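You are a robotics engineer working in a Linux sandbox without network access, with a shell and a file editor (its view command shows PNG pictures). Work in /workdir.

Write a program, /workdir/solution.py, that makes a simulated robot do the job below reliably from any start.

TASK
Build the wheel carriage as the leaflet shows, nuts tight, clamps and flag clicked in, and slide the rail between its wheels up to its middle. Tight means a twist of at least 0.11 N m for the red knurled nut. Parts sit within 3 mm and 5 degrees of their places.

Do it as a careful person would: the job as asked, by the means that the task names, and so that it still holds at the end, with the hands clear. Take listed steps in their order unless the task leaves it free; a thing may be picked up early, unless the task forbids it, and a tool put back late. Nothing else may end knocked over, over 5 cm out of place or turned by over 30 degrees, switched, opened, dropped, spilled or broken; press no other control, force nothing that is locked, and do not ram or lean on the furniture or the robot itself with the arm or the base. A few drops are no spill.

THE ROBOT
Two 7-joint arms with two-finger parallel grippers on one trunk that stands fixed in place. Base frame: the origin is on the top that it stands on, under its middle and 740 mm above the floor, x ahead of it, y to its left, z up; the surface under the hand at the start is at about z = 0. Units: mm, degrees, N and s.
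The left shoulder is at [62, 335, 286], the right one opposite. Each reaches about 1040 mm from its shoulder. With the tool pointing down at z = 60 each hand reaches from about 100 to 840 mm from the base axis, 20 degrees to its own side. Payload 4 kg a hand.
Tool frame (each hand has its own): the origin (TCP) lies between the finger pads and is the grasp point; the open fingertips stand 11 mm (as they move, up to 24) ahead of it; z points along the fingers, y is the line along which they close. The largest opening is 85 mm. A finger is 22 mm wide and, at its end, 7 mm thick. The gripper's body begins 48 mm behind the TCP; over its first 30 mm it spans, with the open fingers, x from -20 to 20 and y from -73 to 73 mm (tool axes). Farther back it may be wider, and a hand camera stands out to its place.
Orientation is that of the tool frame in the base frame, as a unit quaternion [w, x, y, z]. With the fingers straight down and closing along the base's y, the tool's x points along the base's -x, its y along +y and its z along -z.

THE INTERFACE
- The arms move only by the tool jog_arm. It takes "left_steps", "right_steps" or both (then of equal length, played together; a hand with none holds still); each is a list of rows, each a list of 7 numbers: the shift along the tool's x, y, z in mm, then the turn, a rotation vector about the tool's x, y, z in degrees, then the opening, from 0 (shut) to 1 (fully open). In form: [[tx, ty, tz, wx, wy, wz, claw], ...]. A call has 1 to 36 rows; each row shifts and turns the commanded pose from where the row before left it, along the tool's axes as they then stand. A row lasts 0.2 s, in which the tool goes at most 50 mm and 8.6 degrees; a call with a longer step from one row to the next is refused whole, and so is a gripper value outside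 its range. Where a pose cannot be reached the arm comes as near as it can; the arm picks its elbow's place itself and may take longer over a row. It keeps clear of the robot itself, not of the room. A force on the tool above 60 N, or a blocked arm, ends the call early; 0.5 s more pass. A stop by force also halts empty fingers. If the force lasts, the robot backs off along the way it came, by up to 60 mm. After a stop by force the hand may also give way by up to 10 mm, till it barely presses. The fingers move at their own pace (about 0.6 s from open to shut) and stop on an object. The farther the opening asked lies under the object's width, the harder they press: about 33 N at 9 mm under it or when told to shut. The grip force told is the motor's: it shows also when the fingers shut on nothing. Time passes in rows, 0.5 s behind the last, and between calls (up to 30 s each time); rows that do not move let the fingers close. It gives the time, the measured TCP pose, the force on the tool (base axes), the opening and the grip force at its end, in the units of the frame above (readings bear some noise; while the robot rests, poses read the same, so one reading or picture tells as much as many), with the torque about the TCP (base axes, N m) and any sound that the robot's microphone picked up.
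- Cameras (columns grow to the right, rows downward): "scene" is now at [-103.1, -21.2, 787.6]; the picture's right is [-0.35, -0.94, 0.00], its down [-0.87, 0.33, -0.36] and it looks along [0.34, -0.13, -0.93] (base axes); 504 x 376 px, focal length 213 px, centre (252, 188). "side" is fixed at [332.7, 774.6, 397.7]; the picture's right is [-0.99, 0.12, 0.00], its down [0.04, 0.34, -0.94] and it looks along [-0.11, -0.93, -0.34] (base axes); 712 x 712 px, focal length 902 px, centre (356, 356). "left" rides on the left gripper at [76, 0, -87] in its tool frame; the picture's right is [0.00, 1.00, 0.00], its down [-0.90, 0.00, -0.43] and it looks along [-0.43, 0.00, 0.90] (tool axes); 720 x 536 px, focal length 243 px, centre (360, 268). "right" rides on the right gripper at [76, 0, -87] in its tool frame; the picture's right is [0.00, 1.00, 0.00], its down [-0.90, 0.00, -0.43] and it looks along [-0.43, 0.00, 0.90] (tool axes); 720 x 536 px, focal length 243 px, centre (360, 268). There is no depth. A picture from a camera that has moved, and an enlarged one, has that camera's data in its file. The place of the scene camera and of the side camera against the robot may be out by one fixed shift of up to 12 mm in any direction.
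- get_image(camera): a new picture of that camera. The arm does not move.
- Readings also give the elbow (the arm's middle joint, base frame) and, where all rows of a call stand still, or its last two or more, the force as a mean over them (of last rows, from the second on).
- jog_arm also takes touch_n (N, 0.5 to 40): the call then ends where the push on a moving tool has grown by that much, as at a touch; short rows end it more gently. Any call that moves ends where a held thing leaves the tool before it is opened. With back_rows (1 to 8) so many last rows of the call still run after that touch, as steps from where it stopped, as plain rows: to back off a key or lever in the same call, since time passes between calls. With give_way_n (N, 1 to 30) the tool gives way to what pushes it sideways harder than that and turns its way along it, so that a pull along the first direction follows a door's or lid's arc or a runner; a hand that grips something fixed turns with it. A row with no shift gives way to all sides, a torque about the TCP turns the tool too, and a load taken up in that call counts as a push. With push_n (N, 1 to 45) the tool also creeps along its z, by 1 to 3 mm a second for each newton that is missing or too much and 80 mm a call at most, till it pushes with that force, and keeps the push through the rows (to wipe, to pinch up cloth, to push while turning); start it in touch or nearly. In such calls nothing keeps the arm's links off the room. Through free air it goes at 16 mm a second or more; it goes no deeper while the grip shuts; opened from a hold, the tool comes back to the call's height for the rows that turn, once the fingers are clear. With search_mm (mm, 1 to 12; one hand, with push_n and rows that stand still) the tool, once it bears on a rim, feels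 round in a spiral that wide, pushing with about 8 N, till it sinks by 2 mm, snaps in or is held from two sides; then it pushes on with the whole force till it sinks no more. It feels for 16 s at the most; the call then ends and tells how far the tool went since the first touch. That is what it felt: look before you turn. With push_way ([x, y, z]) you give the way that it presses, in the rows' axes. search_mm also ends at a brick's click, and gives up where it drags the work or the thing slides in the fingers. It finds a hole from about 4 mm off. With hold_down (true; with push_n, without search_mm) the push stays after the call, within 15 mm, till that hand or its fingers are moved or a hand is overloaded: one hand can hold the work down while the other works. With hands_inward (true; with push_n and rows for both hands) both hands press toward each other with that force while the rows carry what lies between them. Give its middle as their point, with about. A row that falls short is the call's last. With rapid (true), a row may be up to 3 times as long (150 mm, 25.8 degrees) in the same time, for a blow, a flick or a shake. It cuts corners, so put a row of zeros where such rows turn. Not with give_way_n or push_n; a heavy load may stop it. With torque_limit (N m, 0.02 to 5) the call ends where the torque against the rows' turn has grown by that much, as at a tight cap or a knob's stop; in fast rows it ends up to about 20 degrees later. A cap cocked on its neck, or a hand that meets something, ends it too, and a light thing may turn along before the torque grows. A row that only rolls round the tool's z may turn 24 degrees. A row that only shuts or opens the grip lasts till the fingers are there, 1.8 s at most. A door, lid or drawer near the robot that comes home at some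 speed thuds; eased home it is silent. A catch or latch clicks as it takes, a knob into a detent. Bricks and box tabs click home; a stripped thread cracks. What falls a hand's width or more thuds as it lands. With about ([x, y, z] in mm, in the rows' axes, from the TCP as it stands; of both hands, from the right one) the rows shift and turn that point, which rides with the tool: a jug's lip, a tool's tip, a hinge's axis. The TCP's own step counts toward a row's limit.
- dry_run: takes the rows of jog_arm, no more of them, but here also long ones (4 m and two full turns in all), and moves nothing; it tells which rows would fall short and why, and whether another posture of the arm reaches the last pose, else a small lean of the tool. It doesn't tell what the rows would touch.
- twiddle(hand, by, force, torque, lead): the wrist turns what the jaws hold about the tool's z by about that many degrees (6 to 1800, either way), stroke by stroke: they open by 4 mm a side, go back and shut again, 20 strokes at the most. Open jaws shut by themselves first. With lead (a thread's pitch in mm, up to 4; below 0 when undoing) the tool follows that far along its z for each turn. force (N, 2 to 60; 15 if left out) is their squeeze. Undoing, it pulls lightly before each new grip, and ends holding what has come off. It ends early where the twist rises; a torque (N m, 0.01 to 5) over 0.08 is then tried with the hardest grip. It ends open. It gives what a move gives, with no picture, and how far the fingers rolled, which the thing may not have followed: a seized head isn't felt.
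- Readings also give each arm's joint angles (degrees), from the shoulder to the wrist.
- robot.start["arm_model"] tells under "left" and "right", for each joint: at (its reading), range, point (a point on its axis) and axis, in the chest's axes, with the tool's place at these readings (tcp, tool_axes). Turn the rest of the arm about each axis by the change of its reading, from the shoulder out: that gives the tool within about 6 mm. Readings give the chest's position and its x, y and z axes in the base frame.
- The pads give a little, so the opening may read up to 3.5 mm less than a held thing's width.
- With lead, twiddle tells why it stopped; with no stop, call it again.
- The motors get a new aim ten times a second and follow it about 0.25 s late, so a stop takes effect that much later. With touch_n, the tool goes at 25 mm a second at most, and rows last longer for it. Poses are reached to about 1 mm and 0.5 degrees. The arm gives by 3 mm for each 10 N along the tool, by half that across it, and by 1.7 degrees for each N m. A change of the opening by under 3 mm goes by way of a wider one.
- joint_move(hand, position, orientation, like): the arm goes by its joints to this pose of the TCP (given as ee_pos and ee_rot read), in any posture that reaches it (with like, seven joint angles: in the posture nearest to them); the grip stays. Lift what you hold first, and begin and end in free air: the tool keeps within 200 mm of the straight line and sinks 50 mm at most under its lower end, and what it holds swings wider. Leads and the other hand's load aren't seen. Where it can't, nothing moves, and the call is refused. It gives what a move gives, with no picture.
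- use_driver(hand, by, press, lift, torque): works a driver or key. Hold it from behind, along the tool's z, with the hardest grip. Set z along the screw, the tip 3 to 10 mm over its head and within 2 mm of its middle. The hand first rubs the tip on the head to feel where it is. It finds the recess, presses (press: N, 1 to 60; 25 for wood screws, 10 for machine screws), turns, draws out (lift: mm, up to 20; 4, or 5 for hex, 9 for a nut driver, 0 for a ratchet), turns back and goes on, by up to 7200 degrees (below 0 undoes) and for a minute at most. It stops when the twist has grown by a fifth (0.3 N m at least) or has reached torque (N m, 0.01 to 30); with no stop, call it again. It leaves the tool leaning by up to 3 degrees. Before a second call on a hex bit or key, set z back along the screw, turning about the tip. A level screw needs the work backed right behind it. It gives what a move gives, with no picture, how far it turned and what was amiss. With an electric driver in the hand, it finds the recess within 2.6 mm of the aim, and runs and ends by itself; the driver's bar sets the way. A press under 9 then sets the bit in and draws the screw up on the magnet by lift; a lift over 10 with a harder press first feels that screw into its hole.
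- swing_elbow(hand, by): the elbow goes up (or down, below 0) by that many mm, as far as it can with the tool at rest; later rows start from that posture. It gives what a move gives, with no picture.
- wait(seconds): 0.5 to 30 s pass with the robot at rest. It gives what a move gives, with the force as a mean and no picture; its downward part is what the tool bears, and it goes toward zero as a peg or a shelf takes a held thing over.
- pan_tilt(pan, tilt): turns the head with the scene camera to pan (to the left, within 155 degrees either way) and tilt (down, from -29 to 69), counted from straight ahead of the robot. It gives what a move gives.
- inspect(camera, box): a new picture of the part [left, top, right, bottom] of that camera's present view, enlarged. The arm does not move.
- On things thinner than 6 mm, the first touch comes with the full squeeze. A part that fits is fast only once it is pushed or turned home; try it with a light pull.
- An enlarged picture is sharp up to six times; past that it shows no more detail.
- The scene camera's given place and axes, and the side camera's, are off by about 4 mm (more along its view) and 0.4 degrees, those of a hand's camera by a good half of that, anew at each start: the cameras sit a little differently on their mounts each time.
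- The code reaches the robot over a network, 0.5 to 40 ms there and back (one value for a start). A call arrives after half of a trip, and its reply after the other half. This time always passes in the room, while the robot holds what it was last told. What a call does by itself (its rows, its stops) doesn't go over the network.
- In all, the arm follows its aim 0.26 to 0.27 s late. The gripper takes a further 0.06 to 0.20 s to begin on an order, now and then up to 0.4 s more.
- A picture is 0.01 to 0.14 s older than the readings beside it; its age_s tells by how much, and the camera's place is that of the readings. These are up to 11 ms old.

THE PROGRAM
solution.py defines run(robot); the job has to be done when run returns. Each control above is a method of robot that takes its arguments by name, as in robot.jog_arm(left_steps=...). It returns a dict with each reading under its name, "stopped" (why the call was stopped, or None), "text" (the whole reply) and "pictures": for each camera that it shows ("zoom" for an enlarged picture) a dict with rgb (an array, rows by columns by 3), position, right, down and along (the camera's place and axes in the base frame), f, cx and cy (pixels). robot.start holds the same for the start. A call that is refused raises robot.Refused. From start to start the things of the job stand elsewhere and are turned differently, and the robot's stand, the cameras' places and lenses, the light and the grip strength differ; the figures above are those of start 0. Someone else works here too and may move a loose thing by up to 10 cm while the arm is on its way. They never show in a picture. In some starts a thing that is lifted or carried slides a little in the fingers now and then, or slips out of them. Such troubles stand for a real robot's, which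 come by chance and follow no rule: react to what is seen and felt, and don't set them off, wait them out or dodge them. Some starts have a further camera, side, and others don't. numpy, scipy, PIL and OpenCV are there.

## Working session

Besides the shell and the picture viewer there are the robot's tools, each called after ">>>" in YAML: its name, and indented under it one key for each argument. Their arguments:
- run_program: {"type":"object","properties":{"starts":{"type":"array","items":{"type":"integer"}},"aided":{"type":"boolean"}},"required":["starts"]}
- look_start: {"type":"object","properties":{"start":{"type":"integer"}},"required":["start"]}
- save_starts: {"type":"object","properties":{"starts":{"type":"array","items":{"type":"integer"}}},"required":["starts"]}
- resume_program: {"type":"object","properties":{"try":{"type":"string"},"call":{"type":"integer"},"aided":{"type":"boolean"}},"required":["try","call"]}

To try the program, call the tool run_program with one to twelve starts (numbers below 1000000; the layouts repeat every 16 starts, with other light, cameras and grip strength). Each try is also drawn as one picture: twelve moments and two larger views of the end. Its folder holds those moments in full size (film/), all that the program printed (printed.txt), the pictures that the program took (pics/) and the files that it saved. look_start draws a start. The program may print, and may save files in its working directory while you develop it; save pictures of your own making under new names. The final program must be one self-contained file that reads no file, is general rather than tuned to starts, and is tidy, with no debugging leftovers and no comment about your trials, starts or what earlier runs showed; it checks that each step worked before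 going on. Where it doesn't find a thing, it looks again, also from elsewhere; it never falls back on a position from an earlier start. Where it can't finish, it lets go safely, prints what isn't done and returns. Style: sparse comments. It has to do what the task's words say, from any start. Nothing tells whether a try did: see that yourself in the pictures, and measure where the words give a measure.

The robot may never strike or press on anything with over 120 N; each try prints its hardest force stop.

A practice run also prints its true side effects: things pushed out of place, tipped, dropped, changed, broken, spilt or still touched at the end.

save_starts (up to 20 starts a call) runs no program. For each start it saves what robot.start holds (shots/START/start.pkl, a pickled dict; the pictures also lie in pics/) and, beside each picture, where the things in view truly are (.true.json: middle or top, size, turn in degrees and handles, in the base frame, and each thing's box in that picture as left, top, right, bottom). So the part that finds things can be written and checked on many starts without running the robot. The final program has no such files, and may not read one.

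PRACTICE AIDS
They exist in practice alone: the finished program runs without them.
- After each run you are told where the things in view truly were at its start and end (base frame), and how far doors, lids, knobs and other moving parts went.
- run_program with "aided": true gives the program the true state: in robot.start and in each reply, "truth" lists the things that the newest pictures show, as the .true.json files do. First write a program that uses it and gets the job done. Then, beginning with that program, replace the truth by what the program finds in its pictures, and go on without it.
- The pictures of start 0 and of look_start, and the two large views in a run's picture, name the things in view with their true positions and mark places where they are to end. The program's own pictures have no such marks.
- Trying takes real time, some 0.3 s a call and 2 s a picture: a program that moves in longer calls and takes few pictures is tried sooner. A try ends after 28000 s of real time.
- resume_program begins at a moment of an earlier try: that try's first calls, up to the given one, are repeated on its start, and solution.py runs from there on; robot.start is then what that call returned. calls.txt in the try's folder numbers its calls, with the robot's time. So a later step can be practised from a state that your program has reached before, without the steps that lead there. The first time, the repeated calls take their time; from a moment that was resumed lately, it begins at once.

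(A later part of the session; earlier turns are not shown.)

```bash
cd /workdir; cat dev/p5*
```

```text
# ---------------------------------------------------------------- getting about

Option = collections.namedtuple("Option", "price arm poses opening part hold grip", defaults=[None] * 4)


def bolt_shapes(lows):
    return [lathe((2.55, low), (2.55, BOLT_TIP - 1), (1.55, BOLT_TIP), corners=16, centre=b)
            for b, low in zip(BOLTS, lows) if low < BOLT_TIP]


def shortage(have, want):
    return np.maximum(want - have, 0) / want


class Cell:
    """The two arms, what stands round them, and how they get about. One arm works while the other is parked."""

    def __init__(self, robot):
        self.robot = robot
        self.arms = [Arm(robot, "right"), Arm(robot, "left")]
        self.trunk, self.furniture = trunk(self.arms), []
        self.things, self.held = [], None
        self.wanted = {kind: kind.count for kind in KINDS}
        self.jig, self.fixtures, self.carriage_height = None, [], 68

    def known(self, only=None):
        """The loose parts: the likeliest of those seen. Where two kinds claim a spot, the plainer one has it."""
        chosen = []
        for kind in KINDS:
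            free = [thing for thing in self.things if thing.kind is kind and not any(thing.meets(other) for other in chosen)]
            chosen += sorted(free, key=lambda thing: -thing.score)[:self.wanted[kind]]
        return [thing for thing in chosen if only in (None, thing.kind)]

    def surroundings(self, but=None):
        loose = [thing.solid for thing in self.known() if thing is not but and thing is not self.held]
        return [*self.trunk, *self.furniture, *self.fixtures, Solid(self.jig, 124, 100, 5.5), *loose]

    def solids(self, but=None):
        """Everything that stands in the way, with the carriage as one block."""
        return [*self.surroundings(but), Solid(self.jig, 92, 70, self.carriage_height)]

    def shape(self, arm):
        hand = hand_shape(round(max(arm.opening, arm.width)))
        if self.held is None or arm is not self.arm:
            return hand
        points = moved(inv(self.held.hold), self.held.kind.skin)
        return np.vstack([hand, np.c_[points, np.zeros(len(points))]])

    def routes(self, arm, goal, least):
        """Ways to a pose on which the hand stays clear, the lowest first."""
        start, solids, shape = arm.aim, self.solids(), self.shape(arm)
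        wanted = min(15, gaps(solids, [start, goal], shape).min() - 3)
        for via in ([], [self.jig[:3, 3]]):
            for height in [h for h in (0, 115, 150, 200, 260, 340, 400) if h >= least]:
                a, b = (arm.within_reach(raised(T, height - T[2, 3])) if height > T[2, 3] else T for T in (start, goal))
                middle = [arm.within_reach(downward([*p[:2], max(height, 150)], bearing(p - arm.shoulder))) for p in via]
                poses = arm.steps(start, a, 30) + [a] if a is not start else []
                for p, q in itertools.pairwise([a, *middle, b]):
                    poses += arm.sweep(p, q)
                poses += [b] + arm.steps(b, goal, 30) if b is not goal else []
                halves = [arm.steps(p, q, 20)[0] for p, q in itertools.pairwise([start, *poses])]
                if gaps(solids, poses + halves, shape).min() >= wanted:
                    yield poses

    def elbow_room(self, arm, joints):
        return gaps(self.furniture, [shift()], arm.links(joints))[0]

    def first_leg(self, arm, poses):
        """The part of a way that can be gone before the elbow has to be lifted. None if lifting would not do."""
        def fine(joints):
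            return arm.leeway(joints) > 2 and self.elbow_room(arm, joints) >= room and abs(joints[2]) < twist

        room, twist = min(25, self.elbow_room(arm, arm.joints) - 3), max(50, abs(arm.joints[2]) + 10)
        joints, lifts = arm.joints, []
        for k, (last, T) in enumerate(itertools.pairwise([arm.aim, *poses])):
            joints = arm.track(joints, T)
            if not fine(joints):
                joints = arm.track(arm.posture(last)[0], T)
                lifts.append(k)
                if not fine(joints) or len(lifts) > 3:
                    return None
        return poses[:max(lifts[0] - 3, 0)] if lifts else poses

    def right_elbow(self, arm, swing=True):
        """Brings the elbow up: by a move of the joints at a height where there is room for it, else by a swing."""
        solids, shape = self.solids(), self.shape(arm)
        for height in (190, 280, 400):
            top = arm.within_reach(raised(arm.aim, max(height - arm.aim[2, 3], 0)))
            rise = arm.steps(arm.aim, top, 30)
            line = np.linspace(functools.reduce(arm.track, rise, arm.joints), arm.posture(top)[0], 12)
            if (arm.leeway(line[0]) > 0 and gaps(solids, rise, shape).min() > min(10, gaps(solids, [arm.aim], shape)[0] - 3)
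                    and gaps(solids, [arm.chain(joints)[2] for joints in line], shape).min() > 25
                    and min(self.elbow_room(arm, joints) for joints in line) > min(15, self.elbow_room(arm, arm.joints) - 3)
                    and not arm.follow(rise) and arm.jump(top)):
                return
        if swing:
            arm.swing_elbow()

    def go(self, goal, then=(), arm=None):
        """Takes an arm to a pose from which it can go on through the poses then. False if there is no way."""
        arm, heights = arm or self.arm, [0, 150, 260]
        if abs(arm.joints[2]) > 35:
            self.right_elbow(arm)
        for _ in range(6):
            ways = (poses[:-1] + arm.steps([arm.aim, *poses][-2], goal, 12, 4) for poses in self.routes(arm, goal, heights[0]))
            way, leg = next(((way, leg) for way in ways if (leg := self.first_leg(arm, way)) is not None), (None, None))
            if way is None:
                return False
            if leg and not arm.can_follow(leg):
                del heights[0]
                if not heights:
                    return False
                continue
            arm.parked = False
            if leg and (stopped := arm.follow(leg, 1)):
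                raise Trouble(f"the {arm.side} arm was stopped on its way: {stopped}")
            if leg is way:
                arm.settle(1.5)
                return not then or arm.can_follow(list(then))
            self.right_elbow(arm)
        return False

    def unfold(self, arm):
        """An arm that stands bent the other way round is brought into the usual posture."""
        if arm.joints[1] < 0 and abs(wrap(arm.joints[0] - arm.posture(arm.pose)[0][0])) > 90:
            arm.line(raised(arm.aim, 400 - arm.aim[2, 3]))
            self.right_elbow(arm)

    def park(self, arm):
        if arm.parked:
            return
        spots = [downward([*(arm.shoulder + 230 * heading(a))[:2], 400], a) for a in arm.sign * np.array([80, 55, 30, 0, -25, -45, -60])]
        room = gaps(self.furniture, spots, hand_shape(85))
        if not any(self.go(spots[k], arm=arm) for k in np.argsort(-room, kind="stable") if room[k] > 15):
            raise Trouble(f"the {arm.side} arm finds no way to its rest")
        if abs(arm.joints[2]) > 12:
            self.right_elbow(arm, swing=False)
        arm.parked = True

    def use(self, arm):
        if arm is not self.arm:
            self.park(self.arm)
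            self.arm = arm

    def usable(self):
        return [self.arm] if self.held else [arm for arm in self.arms if arm.carriage is not None]

    def effort(self, arm, poses, change=2.5):
        """A price for working through these poses, or None if the arm cannot."""
        margin = min(arm.posture(T)[1] for T in poses)
        if margin < 0:
            return None
        turning = abs(wrap(bearing(poses[0][:2, 0]) - bearing(arm.aim[:2, 0])))
        return 2 * shortage(margin, 25) + (turning / 400 if arm is self.arm else change)

    def take_best(self, options):
        """Goes to the first pose of the cheapest option that is within reach."""
        for _ in range(10):
            if not options:
                break
            best = min(options, key=lambda option: option.price)
            self.use(best.arm)
            best.arm.opening = best.opening or best.arm.opening
            if self.go(best.poses[0], best.poses[1:]):
                return best

            def likeness(other):
                return (other.arm is best.arm) * (0.3 + 3 * np.exp(-norm(rotvec(inv(other.poses[0]) @ best.poses[0])) / 25))

            options = [other._replace(price=other.price + likeness(other)) for other in options if other is not best]
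        return None

    def view_from(self, point, distance, yaw=None, aside=40.0, arms=None):
        """Brings a hand camera to bear on a point, from the side of yaw if that can be."""
        options = []
        for arm in arms or self.usable():
            outward = bearing(point - arm.shoulder)
            poses = [(abs(swing) / 25 + (0 if yaw is None else abs(wrap(a - yaw)) / 25),
                      shift(*point) @ turn(*swing * heading(outward + 90)) @ downward([0, 0, 0], a) @ shift(-aside, 0, -distance))
                     for a in (yaw or 0) + np.arange(0, 360, 30) for swing in (0, -12, 12, -25, 25, -38)]
            poses = [(price + effort, T) for price, T in poses if (effort := self.effort(arm, [T])) is not None]
            if poses:
                room = gaps(self.solids(), [T for _, T in poses], self.shape(arm))
                options += [Option(price + 3 * shortage(gap, 25), arm, [T]) for (price, T), gap in zip(poses, room) if gap > 5]
        return self.take_best(options) is not None

    def find_workplace(self):
        picture = self.robot.start["pictures"]["scene"]
        for pan in (-25, 25, 0, None):
            view = View(picture)
            self.jig = find_jig(view, np.array([400, 0]), (340, 600), 4)
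            self.furniture = None if self.jig is None else find_furniture(view, self.jig)
            if self.furniture:
                return
            if pan is not None:
                for arm in self.arms:
                    arm.follow(arm.sweep(arm.aim, arm.within_reach(at(arm.aim, [*(arm.aim[:2, 3] + arm.shoulder[:2]) / 2, 480]))))
                self.robot.pan_tilt(pan=pan, tilt=65)
                picture = self.robot.get_image(camera="scene")["pictures"]["scene"]
        raise Trouble("the jig and the leaflet are not to be seen")

    def calibrate(self, arm):
        """Finds the jig and how the arm's camera sits, from pictures taken round the jig."""
        views, outward = [], bearing(self.jig[:3, 3] - arm.shoulder)
        for yaw, distance, aside in ((110, 135, 60), (35, 110, 15), (-35, 135, 60), (-110, 110, 15)):
            if self.view_from(self.jig[:3, 3] + 20 * UP, distance, outward + arm.sign * -yaw, aside, [arm]):
                views.append(arm.look(self.jig[:3, 3] + 15 * UP, 200))
                if len(views) == 1:
                    seen = find_jig(views[0], self.jig[:2, 3], (110, 110), 1.5)
                    self.jig = self.jig if seen is None else seen
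        if len(views) < 3:
            return False

        def adjust(x):
            for view in views:
                view.correct(x[3:])

        fits = [fit_edges(views, [([JIG_BASE], "grey"), (bolt_shapes([16] * 3), "light")], lambda x: level(x[0], x[1], 0, x[2]),
                          [*self.jig[:2, 3], bearing(self.jig[:2, 0]) + flip, *np.zeros(6)], [5, 2.5, 1, 0.5],
                          lambda x: np.r_[x[3:6] / 5, x[6:] / 0.6], adjust=adjust) for flip in (0, 180)]
        x, share = max(fits, key=lambda fit: fit[1])
        if share < 0.5:
            return False
        arm.camera_error = x[3:]
        arm.bench = bench_tint(tints(views[0].rgb))
        arm.carriage = level(x[0], x[1], 0, x[2])
        self.jig = level(x[0], x[1], 0, wrap(x[2] + 90, 180) - 90)
        return True
```

```bash
cd /workdir; cat dev/p6*
```

```text
# ---------------------------------------------------------------- finding and holding parts

PAD = 11.0
MOST_LEAN = 60.0
Place = collections.namedtuple("Place", "paths solids floor")
Place.__doc__ = """Where a part is to go: its poses on each way there, what stands near, and the lowest level for the fingertips."""


class Slipped(Trouble):
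    """The part has left the fingers."""


def pads_on_face(grip, angle, floors):
    """Lays the pads on a part's faces, turned by an angle about the closing line, with their tips above the floors.

    A floor is the row (normal, -level) in the part's frame. Gives the tool's pose in that frame and a price.
    """
    T = downward([0, 0, 0], grip.direction, angle)
    x, y, z = T[:3, :3].T
    middle = (grip.low + grip.high) / 2 * UP
    face = np.array([a * grip.length * heading(grip.direction) + b * (grip.high - grip.low) * UP
                     for a, b in itertools.product(np.linspace(-0.5, 0.5, 9), repeat=2)])
    aside = np.arange(-9, 9.1)
    depth = np.full(len(aside), (face @ z).max() + 2)
    for *normal, offset in floors:
        height = (middle + aside[:, None] * x) @ normal + offset - PAD * abs(x @ normal) - (grip.width / 2 + 8) * abs(y @ normal)
        depth = np.minimum(depth, height / -(z @ normal))
    covered = (ramp(PAD - abs(face @ x - aside[:, None]), 0, 2) * ramp(depth[:, None] - face @ z, 0, 2)).mean(1)
    k = np.argmax(covered - 0.02 * abs(aside))
    tips = middle + aside[k] * x + depth[k] * z
    return at(T, tips - tip_length(grip.width) * z), grip.price + 2 * (1 - covered[k]) + 40 * max(0.3 - covered[k], 0)


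def floor_in(pose, height):
    """A level of the room in a part's frame."""
    return pose[2] - [0, 0, 0, height]


class Handler(Cell):
    """Finds loose parts, picks them up and puts them down."""

    def __init__(self, robot):
        super().__init__(robot)
        self.tray, self.bad_grasps = None, []
        self.span = self.grasped = self.source = None

    def floors(self, kind, point):
        """The levels on which a part near a point may rest."""
        if kind is PLATE:
            return [15, 0]
        if self.tray is None:
            return [5.5, 0] if kind in (CLAMP, FLAG) else [0]
        return [5.5] if self.tray.gap(np.r_[point[:2], 2]) < 0 else [0]

    def scan(self, point, yaw=None):
        """Notes the parts that lie round a point."""
        if not self.view_from(point, 230, yaw):
            return
        covers = [solid.corners for solid in (*self.trunk, *self.furniture[:1], Solid(self.jig, 84, 62, 64))]
        kinds = [kind for kind in KINDS if self.wanted[kind]]
        found = spot(self.arm.look(point, 340), kinds, covers, self.floors)
        if self.wanted[RAIL] and not any(thing.kind is RAIL for thing in found + self.things):
            found += spot(self.arm.picture(), [RAIL], covers, self.floors)
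        for thing in found:
            rivals = [other for other in self.things if other.kind is thing.kind and thing.meets(other)]
            if norm((thing.middle - self.jig[:3, 3])[:2]) < 480 and all(thing.score > other.score for other in rivals):
                self.things = [other for other in self.things if other not in rivals] + [thing]

    def lookouts(self, wider=False):
        """Points round the jig from above which the bench is seen."""
        cells = [(-230, -110), (-230, 110), (0, 110), (230, 110), (230, -110), (0, -110)]
        if wider:
            cells = [(-115, 0), (115, 0), (350, 0), (350, -220), (115, -220), (-115, -220), (-350, -220), (-350, 0), (-300, 200), (300, 200)]
        return [moved(self.jig, [u, v, 0]) for u, v in cells]

    def survey(self):
        for point in self.lookouts():
            self.scan(point)
        plate = self.find(PLATE)
        if plate.pose[2, 3] > 10:
            frame = level(*plate.pose[:2, 3], 0, bearing(plate.pose[:2, 0]))
            self.tray = Solid(frame @ shift(36), 160, 70, 5.5)
            self.fixtures = [self.tray, Solid(frame, 60, 40, 15),
                             *(Solid(frame @ shift(u, v), 10, 12, 12) for u, v in ((65, -16), (100, -16), (82, 20)))]

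    def examine(self, thing):
        """Looks at a part from close by, and from a second side unless it is a ring that stands on the bench."""
        kind, near, views = thing.kind, thing.middle, []
        self.arm.opening = max(self.arm.opening, 36)
        for _ in range(2):
            yaw = bearing(self.arm.aim[:2, 0]) + 90 * np.sign(-self.arm.sign * self.arm.joints[6] or 1) if views else None
            if not self.view_from(near, 130 if kind.large else 90, yaw, 0, [self.arm] if views else None):
                break
            views.append(self.arm.look(near, max(3 * kind.radius, 80)))
            seen = locate(views, kind, near, self.floors(kind, near))
            if seen is None:
                return False
            thing.pose, thing.score, near = seen.pose, 1 + seen.score, seen.middle
            if kind.large or kind.ring and seen.tilt < 1 and seen.score > 1.15:
                break
        return bool(views)

    def find(self, kind):
        """A loose part of a kind, seen from close by. Where parts are missing, the bench is searched again."""
        lookouts = [(point, None) for point in self.lookouts() + self.lookouts(wider=True)]
        lookouts += [(point, bearing(point) + 90) for point in self.lookouts()]
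        failures = []
        for searched in range(len(lookouts) + 1):
            while len(known := self.known(kind)) == self.wanted[kind] or known and searched >= 6:
                thing = min(known, key=lambda thing: norm(thing.middle - self.jig[:3, 3]))
                near = thing.middle
                repeated = sum(norm((near - other)[:2]) < 12 for other in failures)
                if repeated < 2 + searched // 10 and self.examine(thing):
                    return thing
                self.things.remove(thing)
                failures.append(near)
                if not repeated and len(failures) < 4:
                    self.scan(near * [1, 1, 0])
            if lookouts:
                k = np.argmin([norm(point - self.arm.aim[:3, 3]) for point, _ in lookouts[:max(6 - searched, 1)]])
                self.scan(*lookouts.pop(k))
        raise Trouble(f"no {kind.name} is to be found")

    def holds(self, thing, place):
        """The ways to hold a part where it lies and at a place, as (price, poses that it may count as, hold, grip)."""
        kind, goal, found = thing.kind, place.paths[0][-1], []
        copies = kind.copies(thing.pose)
        for poses, grip in itertools.product([copies] if thing.tilt < 0.1 else [[T] for T in copies], kind.grips):
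            pose, own = poses[0], np.array([0, 0, 1, -grip.lowest])
            if abs(pose[2, :3] @ heading(grip.direction + 90)) > 0.3:
                continue
            floors = [floor_in(pose, 1.2), own if thing.tilt < 20 else floor_in(pose, kind.bottom(pose) + 1.2),
                      own if place.floor is None else floor_in(goal, place.floor)]
            for angle in np.arange(-180, 180, 11.25):
                way = downward([0, 0, 0], grip.direction, angle)[:3, 2]
                leans = np.array([angle_between(T[:3, :3] @ way, -UP) for T in (pose, goal)])
                if leans.max() < MOST_LEAN:
                    hold, price = pads_on_face(grip, angle, floors)
                    found.append((price + leans.mean() / 9 + leans[1] / 20 * (place.floor is None), poses, hold, grip))
        return sorted(found, key=lambda one: one[0])

    def ways(self, paths, hold, opening, solids, change, slack=0.0):
        """The options of taking a hand along one of a part's paths."""
        options, shape = [], hand_shape(round(opening))
        for path in paths:
            poses = [T @ hold for T in path]
            efforts = [(arm, effort) for arm in self.usable() if (effort := self.effort(arm, poses, change)) is not None]
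            if efforts and (gap := gaps(solids, [raised(T, slack) for T in poses], shape, 5).min()) > -slack / 2:
                options += [Option(effort + 3 * shortage(gap, 5), arm, poses, part=path[-1]) for arm, effort in efforts]
        return options

    def grasps(self, thing, place):
        """The options of picking a part up so that the same hand can bring it to a place."""
        options, solids = [], self.solids(but=thing)
        for price, poses, hold, grip in self.holds(thing, place):
            if price > min((option.price + 1.5 for option in options), default=22):
                break
            picks = []
            for room, extra in ((14, 0), (8, 1)):
                paths = [[shift(*-35 * (T @ hold)[:3, 2]) @ raised(T, 12), raised(T, 12), T] for T in poses]
                picks += [way._replace(price=way.price + extra, opening=grip.width + room)
                          for way in self.ways(paths, hold, grip.width + room, solids, 2.5)]
                if min((way.price for way in picks), default=9) < 1:
                    break
            puts = self.ways(place.paths, hold, grip.width + 8, place.solids, 0.2) if picks else []
            for pick in picks:
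                if onward := [put.price for put in puts if put.arm is pick.arm]:
                    again = sum(3 * np.exp(-norm(rotvec(inv(T) @ pick.poses[-1])) / 30)
                                for T in self.bad_grasps if norm(T[:3, 3] - pick.poses[-1][:3, 3]) < 20)
                    options.append(pick._replace(price=price + pick.price + min(onward) + again, hold=hold, grip=grip))
        return options

    def bench_place(self, thing, rest, drop=0.0):
        """Free spots on the bench, within easy reach, where a part can be put down."""
        spots = [self.jig @ shift(u, v) for u in range(-280, 281, 35) for v in range(-175, 176, 35)]
        room = gaps(self.solids(but=thing), spots, np.c_[disc(thing.kind.radius + 8, 3, 16), np.zeros(16)], 20)
        prices = [4 * shortage(gap, FAR) + norm(T[:3, 3] - thing.middle) / 200 + norm(T[:3, 3] - self.jig[:3, 3]) / 200
                  + 8 * shortage(min(norm((T[:3, 3] - arm.shoulder)[:2]) for arm in self.arms), 300) + 50 * (gap < 10)
                  for T, gap in zip(spots, room)]
        chosen = []
        for k in np.argsort(prices):
            if len(chosen) < 3 and all(norm(spots[k][:3, 3] - T[:3, 3]) > 100 for T in chosen):
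                chosen.append(spots[k])
        ends = [raised(T, drop) @ turn(z=yaw) @ rest for T in chosen for yaw in range(0, 360, 30)]
        return Place([[raised(T, 25), T] for T in ends], self.solids(but=thing), 1.2)

    def pick(self, thing, options):
        """Closes the fingers on a part and lifts it."""
        kind, best = thing.kind, self.take_best(options)
        if best is None:
            raise Trouble(f"the {kind.name} cannot be reached")
        arm, (above, near, grasp), grip = best.arm, best.poses, best.grip
        touched = arm.follow(arm.steps(above, near, 5) + arm.steps(near, grasp, 3), 2, touch_n=5)
        if touched and arm.pose[2, 3] > grasp[2, 3] + 2:
            self.bad_grasps += [grasp, grasp @ turn(z=180)]
            raise Trouble(f"the fingers met something above the {kind.name}")
        view = arm.look(thing.middle, max(2.4 * kind.radius, 45))
        share, pose = refit(view, kind, best.part, [np.zeros(3), *disc(2, 0, 4)], [1.5, 1.5, 0, 0, 0, 3 * bool(kind.period)], shift())
        if share + presence(view, kind, pose) / 2 < 0.55 or norm(pose[:3, 3] - best.part[:3, 3]) > 4.5:
            raise Trouble(f"the {kind.name} is not between the fingers")
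        part = inv(view.tool) @ pose
        middle, closing = moved(part, kind.middle), part[:3, :3] @ heading(grip.direction + 90)
        square = swing_to(closing, [0, np.sign(closing[1]), 0])
        self.grasped = arm.grip(0)
        if not grip.width - 4 < self.grasped < grip.width + 1.5:
            arm.grip(best.opening)
            raise Trouble(f"the fingers did not close on the {kind.name} as they should")
        self.things = [other for other in self.things if not thing.meets(other)]
        thing.hold = inv(shift(middle[0], 0, middle[2]) @ square @ shift(*-middle) @ part)
        self.held, self.span, self.source = thing, grip.width, pose
        arm.follow(arm.steps(arm.aim, near, 4) + arm.steps(near, above, 18))
        self.still_held()

    def still_held(self):
        thing = self.held
        if self.arm.width < self.grasped - 4:
            self.held = None
            raise Slipped(f"the {thing.kind.name} slipped out of the fingers")
        thing.pose = self.arm.pose @ inv(thing.hold)

    def check_hold(self, view):
        """Measures how the part sits in the fingers now."""
        thing, kind = self.held, self.held.kind
        pose, axes = view.tool @ inv(thing.hold), turn(z=bearing(view.tool[:2, 1]))
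        share, seen = refine([view], kind, pose, [0.3, 1, 0, 0, 0, 0], axes)
        if norm(seen[:3, 3] - pose[:3, 3]) > 1 or share < 0.4:
            fits = [refine([view], kind, raised(pose, -sunk), [0.3, 0.7, 4, 4, 0, 0], axes) for sunk in (0, 3, 6)]
            slid = max(fits, key=lambda fit: fit[0] + presence(view, kind, fit[1]))
            share, seen = slid if slid[0] > max(share + 0.15, 0.55) else (share, seen)
        if share > 0.25:
            thing.hold = inv(seen) @ view.tool

    def carry(self, place):
        """Takes the held part to the start of one of a place's paths. Gives its pose at the end."""
        self.still_held()
        best = self.take_best(self.ways(place.paths, self.held.hold, self.span + 8, place.solids, 0, 3))
        self.still_held()
        if best is None:
            raise Trouble(f"the {self.held.kind.name} cannot be brought to its place")
        return best.part

    def lower(self, pose, pace, force):
        """Takes the held part towards a pose till it touches. Gives the height that it then has above the pose."""
        self.arm.line(pose @ self.held.hold, pace, 1, touch_n=force)
        self.still_held()
        return self.held.pose[2, 3] - pose[2, 3]

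    def let_go(self, rise):
        self.arm.grip(self.span + 8)
        self.held = None
        self.arm.line(raised(self.arm.aim, rise), 15)

    def put_down(self, place):
        thing, pose = self.held, self.carry(place)
        self.check_hold(self.arm.look(thing.middle, max(2.4 * thing.kind.radius, 45)))
        self.lower(raised(pose, -3 * (thing.kind.bottom(pose) < 1)), 2, 3)
        self.let_go(45)
        thing.pose = raised(thing.pose, -thing.kind.bottom(thing.pose))
        self.things.append(thing)

    def relay(self, thing):
        """Grasps and a place on the bench that set a part upright, or else lay it where that can be done."""
        kind = thing.kind
        rest = kind.rests[int(thing.tilt > 135 and not kind.large)][0]
        places = [self.bench_place(thing, rest, drop) for drop in (0, 7)[:1 + kind.ring]]
        options, place = min(((self.grasps(thing, place), place) for place in places),
                             key=lambda one: min((option.price for option in one[0]), default=np.inf))
        if not options and (holds := self.holds(thing, places[-1])):
            _, (pose, *_), hold, grip = holds[0]
            place = self.bench_place(thing, kind.resting(at(pose, [0, 0, 0])))
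            if paths := [path for path in place.paths
                         if any(way.price < 1 for way in self.ways([path], hold, grip.width + 14, place.solids, 0, 1))]:
                place = place._replace(paths=paths)
                options = self.grasps(thing, place)
        return options, place

    def fetch(self, kind, place_for):
        """Picks up a part for a place. One that lies wrongly or out of the way is first put down elsewhere."""
        for _ in range(6):
            thing = self.find(kind)
            if kind.ring and kind is not NUT and thing.tilt > 150:
                thing.pose = thing.pose @ shift(*kind.middle) @ HEAD @ shift(*-kind.middle)
            if thing.tilt < 30 and (options := self.grasps(thing, place_for(thing))):
                return self.pick(thing, options)
            options, place = self.relay(thing)
            self.pick(thing, options)
            self.put_down(place)
        raise Trouble(f"the {kind.name} cannot be taken the right way up")

    def back_off(self):
        """Draws the hand clear and puts down what it holds."""
        arm = self.arm
        if self.held is None:
            arm.grip(min(max(arm.opening, arm.width + 6), FULL_OPENING))
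        arm.line(arm.within_reach(raised(arm.aim, max(125 - arm.aim[2, 3], 0))), 5, 1, touch_n=15)
        if self.held is not None:
            with contextlib.suppress(Trouble):
                self.put_down(self.bench_place(self.held, self.held.kind.rests[0][0]))
        if self.held is not None:
            self.put_down(Place([[raised(self.source, 25), self.source]], [], None))
```

```bash
cd /workdir; cat dev/p7*; for f in log trace x6 once mkres st ed t_zoom t_see; do echo "## $f"; cat dev/$f.py; done
```

```text
# ---------------------------------------------------------------- the job

DECK, RAIL_LEVEL, NUT_LEVEL = 46.0, 21.0, 52.0
OVERHEAD = 88.0
RAIL_GRIP = 64.0
POKES = [np.zeros(3)] * 2 + [radius * heading(a) for radius, first in ((1.2, 0), (2.3, 30)) for a in np.array([0, 180, 60, 240, 120, 300]) + first]


class Builder(Handler):
    """The leaflet's steps. Parts that are built in are kept with their poses in the carriage's frame."""

    def __init__(self, robot):
        super().__init__(robot)
        self.built, self.tops = [], [16.0] * 3

    def prepare(self):
        self.find_workplace()
        for arm in self.arms:
            self.unfold(arm)
            self.park(arm)
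        for arm in sorted(self.arms, key=lambda arm: -norm(arm.shoulder - self.jig[:3, 3])):
            if arm.carriage is None:
                self.calibrate(arm)
        if not self.usable():
            raise Trouble("the jig cannot be measured")
        self.use(self.arm if self.arm.carriage is not None else self.usable()[0])
        self.survey()

    def mounted(self):
        return [Thing(thing.kind, self.arm.carriage @ thing.pose) for thing in self.built]

    def carriage_solids(self, thing, bolt=None):
        """What stands in the way at the carriage, but for the bolt that the fingers straddle."""
        C = self.arm.carriage
        guides = [Solid(C @ shift(a * u, b * v), length, width, 20) for a in (1, -1) for b in (1, -1)
                  for u, v, length, width in ((43, 26, 5, 18), (36.5, 32, 12, 5))]
        bolts = [post(C @ shift(*b), 2.6, BOLT_TIP) for k, b in enumerate(BOLTS) if k != bolt]
        return [*self.surroundings(thing), Solid(C, 80, 58, 16), *guides, *bolts, *(other.solid for other in self.mounted())]

    def measure_carriage(self, view, by_plate):
        """The carriage only rests in the jig and shifts a little, so it is measured before each part."""
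        old, covers = self.arm.carriage, self.held.bodies if self.held else []
        if by_plate:
            covers += [body for thing in self.mounted() if thing.pose[2, 3] >= DECK and thing.kind is not PLATE for body in thing.bodies]
            share, deck = refine([view], PLATE, raised(old, DECK), [1, 1, 0, 0, 0, 1.5], covers=covers)
            new = raised(deck, -DECK)
        else:
            x, share = fit_edges([view], [(bolt_shapes(self.tops), "light")], lambda x: old @ level(*x[:2], 0, x[2]),
                                 np.zeros(3), (1.5, 0.8, 0.5), lambda x: 0.4 * x / [1, 1, 1.5], covers)
            new = old @ level(*x[:2], 0, x[2])
        if share < 0.15:
            raise Trouble("the carriage is not in its place in the jig")
        if share > 0.35:
            for arm in self.arms:
                if arm.carriage is not None:
                    arm.carriage = arm.carriage @ inv(old) @ new

    def bring(self, kind, seat, bolt=None):
        """Fetches a part and holds it above the carriage. Gives the one of its like seats that suits the hand."""
        def place_for(thing):
            seats = kind.copies(self.arm.carriage @ seat)
            return Place([[raised(T, OVERHEAD - seat[2, 3]), T] for T in seats], self.carriage_solids(thing, bolt), None)

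        self.fetch(kind, place_for)
        return inv(self.arm.carriage) @ self.carry(place_for(self.held))

    def take_aim(self, seat):
        """From above and a little behind the seat, measures the carriage and how the part is held."""
        arm, thing = self.arm, self.held
        above = raised(arm.carriage @ seat, OVERHEAD - seat[2, 3]) @ thing.hold
        back = unit(np.cross(above[:3, 1], UP)) * (50 if thing.kind.large else 0)
        arm.line(arm.within_reach(shift(*back) @ above), 12, 2)
        arm.settle()
        self.still_held()
        view = arm.look((thing.middle + moved(arm.carriage, [0, 0, 55])) / 2, 150 if thing.kind.large else 95)
        self.check_hold(view)
        thing.pose = view.tool @ inv(thing.hold)
        self.measure_carriage(view, thing.kind in (CLAMP, FLAG))

    def hover(self, pose):
        """Brings the held part exactly to a pose just below it. False if it touches something."""
        for _ in range(2):
            if self.lower(pose, 4, 6) > 1.5:
                return False
            if not self.arm.reply["stopped"]:
                self.arm.settle()
        self.arm.line(pose @ self.held.hold)
        return True

    def feel_in(self, seat, entry, entered):
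        """Lowers the held part at its seat, and round it, till entered(pose at the mouth) says that it is in."""
        for k, aside in enumerate(POKES):
            if k < 2:
                self.take_aim(seat)
            mouth = shift(*aside) @ raised(self.arm.carriage @ seat, entry - seat[2, 3])
            if self.hover(raised(mouth, 3)) and entered(mouth):
                return shift(*aside) @ self.arm.carriage @ seat
            self.arm.line(at(self.arm.aim, self.arm.aim[:3, 3] + 5 * UP), 5)
        raise Trouble(f"the {self.held.kind.name} does not go in")

    def build_in(self, seat, rise):
        thing = self.held
        self.let_go(rise)
        self.wanted[thing.kind] -= 1
        self.built.append(Thing(thing.kind, seat))

    def thread(self, kind, bolt=None):
        """Puts a ring on a bolt, or the plate on all three, and lowers it till it rests."""
        seat = shift(*(BOLTS[bolt] if bolt is not None else (0, 0)), self.tops[bolt or 0])
        seat = self.bring(kind, seat, bolt)
        pose = self.feel_in(seat, BOLT_TIP, lambda mouth: self.lower(raised(mouth, -6), 1.5, 6) < 2.5)
        for aside in POKES[1:5]:
            short = self.lower(shift(*aside * 0.6) @ raised(pose, -3), 2 if kind is NUT else 4, 7) - 3
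            if short < (7 if kind is NUT else 2):
                break
            self.arm.line(raised(self.arm.aim, 2))
        if short > 7:
            raise Trouble(f"the {kind.name} sticks on its bolt")
        self.build_in(raised(seat, short * (kind is NUT)), 0 if kind is NUT else 80 - seat[2, 3])
        for k in range(3) if bolt is None else [bolt]:
            self.tops[k] += kind.size[2]

    def straddle(self, nut, bolt):
        """Brings upright, open fingers round a nut. The strokes need an arm that is not folded up tightly."""
        def cramp(arm):
            return 8 * shortage(norm(arm.reach(arm.carriage @ nut.pose @ grasp)) - 250, 90)

        arm, grasp = self.arm, downward([0, 0, 3.5 + tip_length(18)], 0)
        near = norm(arm.aim[:3, 3] - (arm.carriage @ nut.pose @ grasp)[:3, 3]) < 8
        if cramp(arm) or not near or angle_between(arm.aim[:3, 2], -UP) > 3:
            self.back_off()
            paths = [[raised(T, 40), T] for T in NUT.copies(arm.carriage @ nut.pose)]
            ways = self.ways(paths, grasp, 27, self.carriage_solids(None, bolt), 2.5)
            if not self.take_best([way._replace(price=way.price + cramp(way.arm), opening=27) for way in ways]):
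                raise Trouble("the nut cannot be reached from above")
            arm = self.arm
            arm.line(arm.aim, still=2)
            arm.settle()
            self.measure_carriage(arm.look(moved(arm.carriage, [0, 0, 55]), 95), True)
        arm.line(downward((arm.carriage @ nut.pose @ grasp)[:3, 3], bearing(arm.aim[:2, 0])), 4, 1, touch_n=6)

    def tighten(self, bolt):
        """Turns the nut that was put on last down to the plate."""
        nut = self.built[-1]
        self.straddle(nut, bolt)
        arm, tight = self.arm, False
        while not tight and arm.pose[2, 3] > NUT_LEVEL + 1.2 + tip_length(18):
            reply = arm.note(self.robot.twiddle(hand=arm.side, by=1800, lead=0.8, torque=0.17))
            tight = "torque asked for" in (reply["stopped"] or "")
            if reply["stopped"] and not tight:
                break
        arm.lose_aim()
        arm.opening = 28
        arm.line(raised(arm.aim, 40), 10)
        arm.unwind()
        view = arm.look(moved(arm.carriage, [*BOLTS[bolt], 58]), 70)
        _, seen = refine([view], NUT, arm.carriage @ at(nut.pose, [*BOLTS[bolt], NUT_LEVEL + 1]), [0.5, 0.5, 5, 0, 0, 0])
        nut.pose = at(nut.pose, [*BOLTS[bolt], max(seen[2, 3], NUT_LEVEL)])
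        if not tight or seen[2, 3] > NUT_LEVEL + 2.5:
            raise Trouble("the nut is not tight on the plate")

    def click_in(self, kind, slot):
        """Pushes a part's peg into a slot of the top plate till it snaps."""
        def snapped(mouth):
            return self.lower(raised(mouth, -18), 1, 30) < 13.5

        seat = self.bring(kind, shift(*slot, DECK))
        self.feel_in(seat, DECK + 6, snapped)
        self.arm.line(at(self.arm.aim, self.arm.pose[:3, 3]), 2, 1)
        self.build_in(seat, 45)
        self.carriage_height = 78

    def enter_rail(self):
        """Slides the rail's front end in between the wheels."""
        def place_for(thing):
            C = self.arm.carriage
            paths = [[C @ shift(side * u, 0, RAIL_LEVEL + up) @ turn(z=90 + 90 * side) for u, up in ((155, 30), (155, 0), (RAIL_GRIP, 0))]
                     for side in (1, -1)]
            body = np.c_[RAIL.skin, np.zeros(len(RAIL.skin))]
            paths = [path for path in paths if gaps(self.surroundings(thing), path, body).min() > 2]
            if not paths:
                raise Trouble("there is no room for the rail")
            return Place(paths, self.carriage_solids(thing), None)

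        self.fetch(RAIL, place_for)
        arm, rail = self.arm, self.held
        seat = inv(arm.carriage) @ self.carry(place_for(rail))
        _, seen = refine([view := arm.picture()], RAIL, view.tool @ inv(rail.hold), [1, 1, 0, 0, 0, 1], rail.pose)
        rail.hold = inv(seen) @ view.tool
        for aside in ((0, 0), (0, 1.5), (0, -1.5), (1.2, 0), (-1.2, 0), (0, 3), (0, -3), (0, 4.5)):
            end = arm.carriage @ seat @ shift(0, *aside)
            start = end @ shift(RAIL_GRIP - 150)
            self.lower(start, 4, 6)
            self.lower(end, 3, 7)
            if norm(rail.pose[:3, 3] - end[:3, 3]) < 5:
                self.build_in(seat, 45)
                return
            arm.line(start @ rail.hold, 6)
        raise Trouble("the rail does not go in between the wheels")

    def rail_overhang(self, side):
        """How far the rail's end on one side stands beyond its place."""
        arm = self.arm
        view = arm.look(moved(arm.carriage, [side * 65, 0, DECK]), 130)
        with contextlib.suppress(Trouble):
            self.measure_carriage(view, True)
        u = np.arange(50, 220, 0.2)
        lines = [[[side * x, v, RAIL_LEVEL + 19] for x in u] for v in range(-8, 9, 2)]
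        blue = np.sort(sample(view.likeness(RAIL), view.project(moved(arm.carriage, lines))), 0)[-3] > 0.5
        if not blue.any():
            raise Trouble("the rail is not to be seen in the carriage")
        return u[blue][-1] - 100

    def centre_rail(self):
        """Pushes the rail on by its end, so that the wheels alone guide it, till its middle is between them."""
        rail, deeper = self.built[-1], 0.0
        fingers = downward([100 + PAD, 0, tip_length(0) - 4], 180)
        for _ in range(5):
            off, C = rail.pose[0, 3], self.arm.carriage
            side, back = np.sign(off), abs(off) + 12
            end = shift(z=RAIL_LEVEL) @ turn(z=90 - 90 * side)
            holds = [shift(z=5) @ turn(x=swing) @ shift(z=-5) @ fingers @ turn(z=roll) for swing in (0, 15, -15, 30, -30) for roll in (0, 180)]
            path = [C @ end @ shift(u, 0, up) for u, up in ((back, 50), (back, 0), (0, 0))]
            solids = self.carriage_solids(None)[:-1]
            best = self.take_best([way._replace(price=way.price + k / 3, opening=0.1, hold=hold)
                                   for k, hold in enumerate(holds) for way in self.ways([path], hold, 0, solids, 2.5)])
            if best is None:
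                raise Trouble("the rail's end cannot be reached")
            arm, pushed = self.arm, self.arm.carriage @ end
            if arm.line(pushed @ shift(back) @ best.hold, 5, 2, touch_n=4):
                rail.pose = shift(side * 15) @ rail.pose
                raise Trouble("the fingers met something behind the rail")
            arm.settle()
            arm.line(pushed @ shift(-deeper) @ best.hold, 3, 2, touch_n=10)
            arm.line(pushed @ shift(12) @ best.hold, 6)
            arm.opening = 50
            arm.line(pushed @ shift(12, 0, 50) @ best.hold, 12, 2)
            over = self.rail_overhang(side)
            rail.pose = at(rail.pose, [side * over, 0, RAIL_LEVEL])
            if abs(over) < 1.3:
                return
            deeper = np.clip(deeper + over, 0, 2) if over > 0 else 0
        raise Trouble("the rail does not stay at its middle")

    def steps(self):
        bolts = ["the lone bolt", "the first bolt of the pair", "the second bolt of the pair"]
        steps = [("find the jig and the parts", self.prepare)]
        for kinds in ([HEX, SPACER, SPACER], [WHEEL] * 3, [SPACER] * 3):
            steps += [(f"put a {kind.name} on {bolts[k]}", self.thread, kind, k) for k, kind in enumerate(kinds)]
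        steps.append(("put the top plate on", self.thread, PLATE))
        for k in range(3):
            steps += [(f"put a nut on {bolts[k]}", self.thread, NUT, k), (f"tighten the nut on {bolts[k]}", self.tighten, k)]
        steps.append(("click the sensor flag in", self.click_in, FLAG, FLAG_SLOT))
        steps += [("click a belt clamp in", self.click_in, CLAMP, slot) for slot in CLAMP_SLOTS]
        return steps + [("slide the rail in", self.enter_rail), ("bring the rail to its middle", self.centre_rail)]

    def attempt(self, step, *arguments):
        """Tries a step till it has worked. Gives the last trouble if it does not."""
        last = None
        for _ in range(6):
            try:
                if last and self.jig is not None:
                    self.back_off()
                step(*arguments)
                return None
            except (Trouble, self.robot.Refused) as trouble:
                last = trouble
        return last

    def withdraw(self):
        if self.jig is not None:
            self.attempt(self.back_off)
            self.attempt(self.park, self.arm)


def run(robot):
    builder = Builder(robot)
    steps = builder.steps()
    for k, (_, step, *arguments) in enumerate(steps):
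        if trouble := builder.attempt(step, *arguments):
            print(f"Stopped: {trouble}. Not done:", "; ".join(name for name, *_ in steps[k:]) + ".")
            break
    builder.withdraw()
## log

# dev logging
import pickle as _pk, time as _time, os as _os, traceback as _tb
np.set_printoptions(precision=1, suppress=True, linewidth=200)
_LOG = open('log.txt', 'w', buffering=1)
_N = {'call': 0, 'pic': 0, 't': 0.0, 't0': _time.time()}
def log(*a):
    print(f"[{_N['call']} {_N['t']:.0f}s]", *a, file=_LOG)
def keep(name, view, **more):
    d = {k: v for k, v in view.__dict__.items() if k not in ('maps', 'rgb')}
    d['jpg'] = cv2.imencode('.png', view.rgb[..., ::-1])[1]; d.update(more)
    _pk.dump(d, open(name + '.pkl', 'wb'))
class Spy:
    def __init__(self, robot):
        self._r = robot; self.truth = None
    def __getattr__(self, name):
        f = getattr(self._r, name)
        if name in ('start', 'Refused'): return f
        def call(**k):
            _N['call'] += 1
            try: r = f(**k)
            except Exception as e:
                log('REFUSED', name, str(e)[:200]); raise
            _N['t'] = r.get('time_s', _N['t'])
            if r.get('truth'): self.truth = r['truth']['things'] if isinstance(r['truth'], dict) else r['truth']
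            t = r['text']
            if name == 'dry_run':
                if 'would fall short' in t: log('dry', list(k)[0], t[:260].replace('\n', ' '))
            else:
                extra = [l for l in t.split('\n') if l and not l.startswith(('left_', 'right_', 'chest', 'head', 'time_s', 'left joints', 'right joints'))]
                extra = [l for l in extra if "row's line" not in l]
                if extra and name not in ('inspect', 'get_image'): log(name, ' | '.join(extra)[:300])
            return r
        return call
def _traced(cls, name, after):
    f = getattr(cls, name)
    def g(self, *a, **k):
        r = f(self, *a, **k); after(self, r, *a, **k); return r
    setattr(cls, name, g)
def _pic(arm, view, *a, **k):
    _N['pic'] += 1; keep(f"v{_N['pic']:03d}", view, truth=arm.robot.truth, width=arm.width, side=arm.side, call=_N['call']); view.name = f"v{_N['pic']:03d}"
_traced(Arm, 'picture', _pic)
def ps(T):
    s, y = swing_and_yaw(T); return f"{T[:3,3]} yaw {y:.0f} swing {norm(s):.0f}"
def _go(cell, r, goal, then=(), arm=None):
    a = arm or cell.arm
    log('go', a.side, ps(goal), r, 'off', a.pose[:3,3]-goal[:3,3], 'J', a.joints.round().astype(int))
_traced(Cell, 'go', _go)
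## trace

# dev tracing
def _wrap(cls, name, before=None, after=None):
    f = getattr(cls, name)
    def g(self, *a, **k):
        s = before(self, *a, **k) if before else None
        r = f(self, *a, **k)
        if after: after(self, r, s, *a, **k)
        return r
    setattr(cls, name, g)
def _last(): return f"v{_N['pic']:03d}"
def _th(t): return f"{t.kind.name.split()[-1]} {t.middle} tilt {t.tilt:.0f} yaw {bearing(t.pose[:2,0]):.0f} sc {t.score:.2f}"
def _note(**k):
    with open('fits.pkl', 'ab') as f: _pk.dump(dict(view=_last(), **k), f)
_wrap(Handler, 'scan', after=lambda c, r, s, *a: log('scan', _last(), [len(c.known(k)) for k in KINDS]))
_wrap(Handler, 'examine', after=lambda c, r, s, t: (log('examine', _last(), r, _th(t)), _note(what='examine', kind=t.kind.name, pose=t.pose, ok=r)))
def _best(c, r, s, options):
    if r is None or r.hold is not None or r.part is not None:
        log('best', None if r is None else f"{r.arm.side} price {r.price:.1f} {ps(r.poses[-1])} open {r.opening}", 'of', len(options))
_wrap(Cell, 'take_best', after=_best)
def _hold(t): return f"{moved(inv(t.hold), t.kind.middle)} r {rotvec(inv(t.hold) @ turn(x=180))}"
_wrap(Handler, 'pick', after=lambda c, r, s, t, o: log('picked', _last(), t.kind.name, 'w', c.grasped, c.arm.width, 'hold', _hold(t)))
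def _ch(c, r, s, view):
    t = c.held; d = view.tool @ inv(t.hold) @ s @ inv(view.tool); p = moved(view.tool @ inv(s), t.kind.middle)
    log('hold', _last(), 'moved', (moved(d, p) - p) @ turn(z=bearing(view.tool[:2,1]))[:3,:3], f'{norm(rotvec(d)):.1f}deg', 'w', c.arm.width, 'shares', _S[:], 'pres %.2f' % presence(view, t.kind, view.tool @ inv(t.hold)))
    _note(what='hold', kind=t.kind.name, pose=view.tool @ inv(t.hold), old=view.tool @ inv(s))
_S = []
_fe = fit_edges
def fit_edges(*a, **k):
    r = _fe(*a, **k); _S.append(round(float(r[1]), 2)); return r
_wrap(Handler, 'check_hold', lambda c, v: (_S.clear(), c.held.hold)[1], _ch)
def _mc(c, r, s, view, by_plate):
    d = inv(s) @ c.arm.carriage; log('carriage', _last(), d[:2,3], f'{bearing(d[:2,0]):.1f}deg', _S[:]); _note(what='carriage', pose=c.arm.carriage, old=s, tops=list(c.tops), plate=by_plate)
_wrap(Builder, 'measure_carriage', lambda c, *a: (_S.clear(), c.arm.carriage)[1], _mc)
_wrap(Handler, 'lower', after=lambda c, r, s, pose, pace, force: log(f'lower to {pose[2,3]:.1f} f{force}: +{r:.1f}', 'side', (c.held.pose-pose)[:2,3], 'F', c.arm.force, 'STOP' if c.arm.reply['stopped'] else ''))
_wrap(Cell, 'calibrate', after=lambda c, r, s, a: log('calibrate', a.side, r, c.jig[:2,3], a.camera_error))
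_wrap(Arm, 'jump', after=lambda a, r, s, T: log('jump', a.side, r, s, a.joints.round()), before=lambda a, T: a.joints.round())
_wrap(Arm, 'swing_elbow', after=lambda a, r, s: log('SWING', a.side, a.joints.round()))
_wrap(Handler, 'back_off', before=lambda c: log('BACK OFF'))
_init = Trouble.__init__
def _ti(self, *a): _init(self, *a); log('TROUBLE', *a); _T.append(str(a[0])[-44:])
Trouble.__init__ = _ti; _T = []
_wrap(Builder, 'attempt', before=lambda c, step, *a: log('=====', step.__name__, *[getattr(x, 'name', x) for x in a if not isinstance(x, Arm)], f"real {_time.time()-_N['t0']:.0f}"))
def _save(c, step, *a):
    r = [x.reply for x in c.arms]
    for x in c.arms: x.reply = {'stopped': None}
    class P(_pk.Pickler):
        def persistent_id(self, o):
            if isinstance(o, Kind): return ('kind', o.name)
            if isinstance(o, Spy): return ('robot', 0)
            if isinstance(o, type) and o.__name__ in ('Arm', 'Thing', 'Solid', 'Grip'): return ('cls', o.__name__)
    with open(f"state{_N['call']}.pkl", 'wb') as f: P(f).dump((_N['step'], c.__dict__))
    _N['step'] += 1
    for x, y in zip(c.arms, r): x.reply = y
_N['step'] = 0
_wrap(Builder, 'attempt', before=_save)
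_run = run
def run(robot):
    try: _run(Spy(robot))
    except Exception:
        log(_tb.format_exc()); print(_tb.format_exc()[-500:])
    print(_N['call'], 'calls', round(_N['t']), 's; real', round(_time.time()-_N['t0']), _T[:8])
## x6

def _where(c, seat):
    c.still_held(); P = inv(c.arm.carriage @ seat) @ c.held.pose
    return f"{P[:3,3]} r {rotvec(P)} F {c.arm.force} w {c.arm.width}"
_K = [0]
def _click(self, kind, slot):
    seat = self.bring(kind, shift(*slot, DECK)); arm = self.arm
    self.take_aim(seat)
    if kind is FLAG:
        for u, v in itertools.product((-1.5, -0.75, 0, 0.75, 1.5), repeat=2):
            mouth = arm.carriage @ seat @ shift(u, v, 6)
            self.hover(raised(mouth, 3))
            h = _where(self, seat)[:18]
            self.lower(raised(mouth, -2.5), 1, 4); log('POKE', u, v, h, _where(self, seat), 'STOP' if arm.reply['stopped'] else '')
            if 'snap' in arm.reply['text']: raise Trouble('snapped')
            arm.line(raised(arm.aim, 6), 6)
            if 'snap' in arm.reply['text']: raise Trouble('snapped')
        self.take_aim(seat)
    u, v = [(1.5, 1.5), (-1.5, 1), (0, 0), (0, 0), (0, 0), (0, 0)][_K[0]]; _K[0] += 1
    mouth = arm.carriage @ seat @ shift(u, v, 6)
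    self.hover(raised(mouth, 3)); log('HOVER', _where(self, seat))
    self.lower(raised(mouth, -2), 1, 3); log('TOUCH', _where(self, seat))
    arm.follow([arm.aim] * 3, push_n=14, search_mm=4, push_way=[float(x) for x in -arm.aim[2, :3]]); log('SEARCH', _where(self, seat))
    if 'snap' not in arm.reply['text']:
        arm.line(raised(arm.aim, 10), 5); self.take_aim(seat)
        raise Trouble('no snap')
    arm.line(arm.aim, 2, 2); log('AFTER', _where(self, seat))
    self.build_in(seat, 45); self.carriage_height = 78
    arm.look(moved(arm.carriage, [*slot, 55]), 70)
Builder.click_in = _click
def _rail(c, r, s, side):
    log('overhang', _last(), side, r, [(t['centre'], t['yaw'], t['tilt'], t['foot_top_z']) for t in c.robot.truth or [] if t['name'] in ('slotted rail', 'top plate')])
_wrap(Builder, 'rail_overhang', after=_rail)
_wrap(Builder, 'enter_rail', after=lambda c, r, s: c.rail_overhang(np.sign(c.built[-1].pose[0, 3])))
## once

def _once(self, step, *a):
    log('=====', step.__name__, *[getattr(x, 'name', x) for x in a if not isinstance(x, Arm)])
    try: step(*a)
    except Trouble as t: return t
Builder.attempt = _once
Builder.withdraw = lambda self: None
## mkres
"""mkres.py RUN CALL [laststep]: writes dev/resume.py, which restores the builder's state at that call."""
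import sys, base64, zlib, glob
run=glob.glob('/workdir/runs/*'+sys.argv[1])[0]
b=base64.b64encode(zlib.compress(open(f'{run}/state{sys.argv[2]}.pkl','rb').read())).decode()
last=sys.argv[3] if len(sys.argv)>3 else 'None'
open('/workdir/dev/resume.py','w').write(f'''
import base64 as _b64, zlib as _zl, io as _io
_binit, _bsteps = Builder.__init__, Builder.steps
def _restore(self, robot):
    _binit(self, robot)
    class U(_pk.Unpickler):
        def persistent_load(self, p):
            return robot if p[0] == 'robot' else globals()[p[1]] if p[0] == 'cls' else next(k for k in KINDS if k.name == p[1])
    fresh = [a.__dict__ for a in self.arms]
    _N['step'], d = U(_io.BytesIO(_zl.decompress(_b64.b64decode("{b}")))).load()
    _N['call'] = {sys.argv[2]}
    self.__dict__.update(d)
    for a, f in zip(self.arms, fresh):
        a.__dict__ = {{**f, **a.__dict__}}; a.note(robot.start)
Builder.__init__ = _restore
Builder.steps = lambda self: _bsteps(self)[_N['step']:{last}]
''')
## st
exec(open('/workdir/dev/t_see.py').read().split("if __name__")[0]); exec(open('dev/fake.py').read())
def state(run, call):
    run=glob.glob('runs/*'+run)[0]; r=Fake(int(run.split('start')[1])%16); c=Builder(r)
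    class U(pickle.Unpickler):
        def persistent_load(s,p): return r if p[0]=='robot' else globals()[p[1]] if p[0]=='cls' else byname[p[1]]
    fresh=[a.__dict__ for a in c.arms]
    k,d=U(open(f'{run}/state{call}.pkl','rb')).load(); c.__dict__.update(d)
    for a,f in zip(c.arms,fresh): a.__dict__={**f,**a.__dict__}
    return c,fits(run)
## ed
class F:
    def __init__(self, n):
        import glob; self.p=glob.glob(f'/workdir/dev/{n}*.py')[0]; self.s=open(self.p).read()
    def __call__(self, a, b):
        assert self.s.count(a)==1,(a,self.s.count(a)); self.s=self.s.replace(a,b); open(self.p,'w').write(self.s)
    def between(self, a, b, new):
        i=self.s.index(a); j=self.s.index(b,i+1); self.s=self.s[:i]+new+self.s[j:]; open(self.p,'w').write(self.s)
## t_zoom
"""t_zoom.py COLS SPAN_MM RUN:N ... : enlarged crops round the last part fit in each view, with all model edges."""
exec(open('/workdir/dev/t_see.py').read().split("if __name__")[0])
def zoomed(v, P, span, out=420):
    c=v.project(P); s=span*v.pixels_per_mm(P); k=out/s
    w=View.__new__(View); w.__dict__.update(v.__dict__); w.maps={}
    w.rgb=cv2.warpAffine(v.rgb,np.c_[k*np.eye(2), out/2-k*c+(k-1)/2],(out,out),flags=cv2.INTER_CUBIC)
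    w.f=v.f*k; w.centre=(v.centre-c)*k+out/2
    return w
def wire(w,kind,T,gamma=.7,col=(0,255,0)):
    im=(255*(w.rgb/255.)**gamma).astype(np.uint8).copy()
    for s in kind.solids:
        for z in np.unique(s[:,2]):
            p=s[s[:,2]==z]; p=p[hull(p[:,:2])]
            for a,b in zip(p,np.roll(p,-1,0)):
                for u in w.project(moved(T,np.linspace(a,b,int(norm(a-b)*1.5)+2))): cv2.circle(im,(int(u[0]),int(u[1])),0,col,-1)
    return Image.fromarray(im)
if __name__=='__main__':
    ims=[];lab=[]
    for a in sys.argv[3:]:
        if ':' in a: run,a=a.split(':'); run=glob.glob('runs/*'+run)[0] if '_' in run else sorted(glob.glob('runs/*start'+run))[-1]
        n=f'v{int(a):03d}'; d=[d for d in fits(run) if d['view']<=n and d['what']!='carriage'][-1]; k=byname[d['kind']]
        ims.append(wire(zoomed(loadv(f'{run}/{n}.pkl'),moved(d['pose'],k.middle),float(sys.argv[2])),k,d['pose'])); lab.append(run[5:]+' '+a)
    mont(ims,'v/a.png',int(sys.argv[1]),1,labels=lab)
## t_see
exec(open('/workdir/dev/h.py').read())
byname={k.name:k for k in KINDS}
def fits(run):
    out=[]
    with open(run+'/fits.pkl','rb') as f:
        while True:
            try: out.append(pickle.load(f))
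            except EOFError: return out
def show(run,name,F=None,crop=None):
    v=loadv(f'{run}/{name}.pkl'); im=draw(v,gamma=.7)
    for d in (F or fits(run)):
        if d['view']!=name: continue
        v2=View.__new__(View); v2.__dict__.update(v.__dict__); v2.rgb=np.array(im)
        if d['what']=='carriage': im=draw(v2,raised(d['pose'],DECK) if d['plate'] else d['pose'],[(PLATE.solids,0),(PLATE.marks[0][1],0)] if d['plate'] else [(bolt_shapes(d['tops']),0)],gamma=1,col=(255,0,255))
        else:
            k=byname[d['kind']]; im=draw(v2,d['pose'],[(k.solids,0)]+facing([v],k,d['pose']),gamma=1)
    return im
if __name__=='__main__':
    ims=[];lab=[]
    for a in sys.argv[3:]:
        if ':' in a: run,a=a.split(':'); run=glob.glob('runs/*'+run)[0] if '_' in run else sorted(glob.glob('runs/*start'+run))[-1]
        ims.append(show(run,f'v{int(a):03d}')); lab.append(run[5:]+' '+a)
    mont(ims,'v/a.png',int(sys.argv[1]),float(sys.argv[2]),labels=lab)
```

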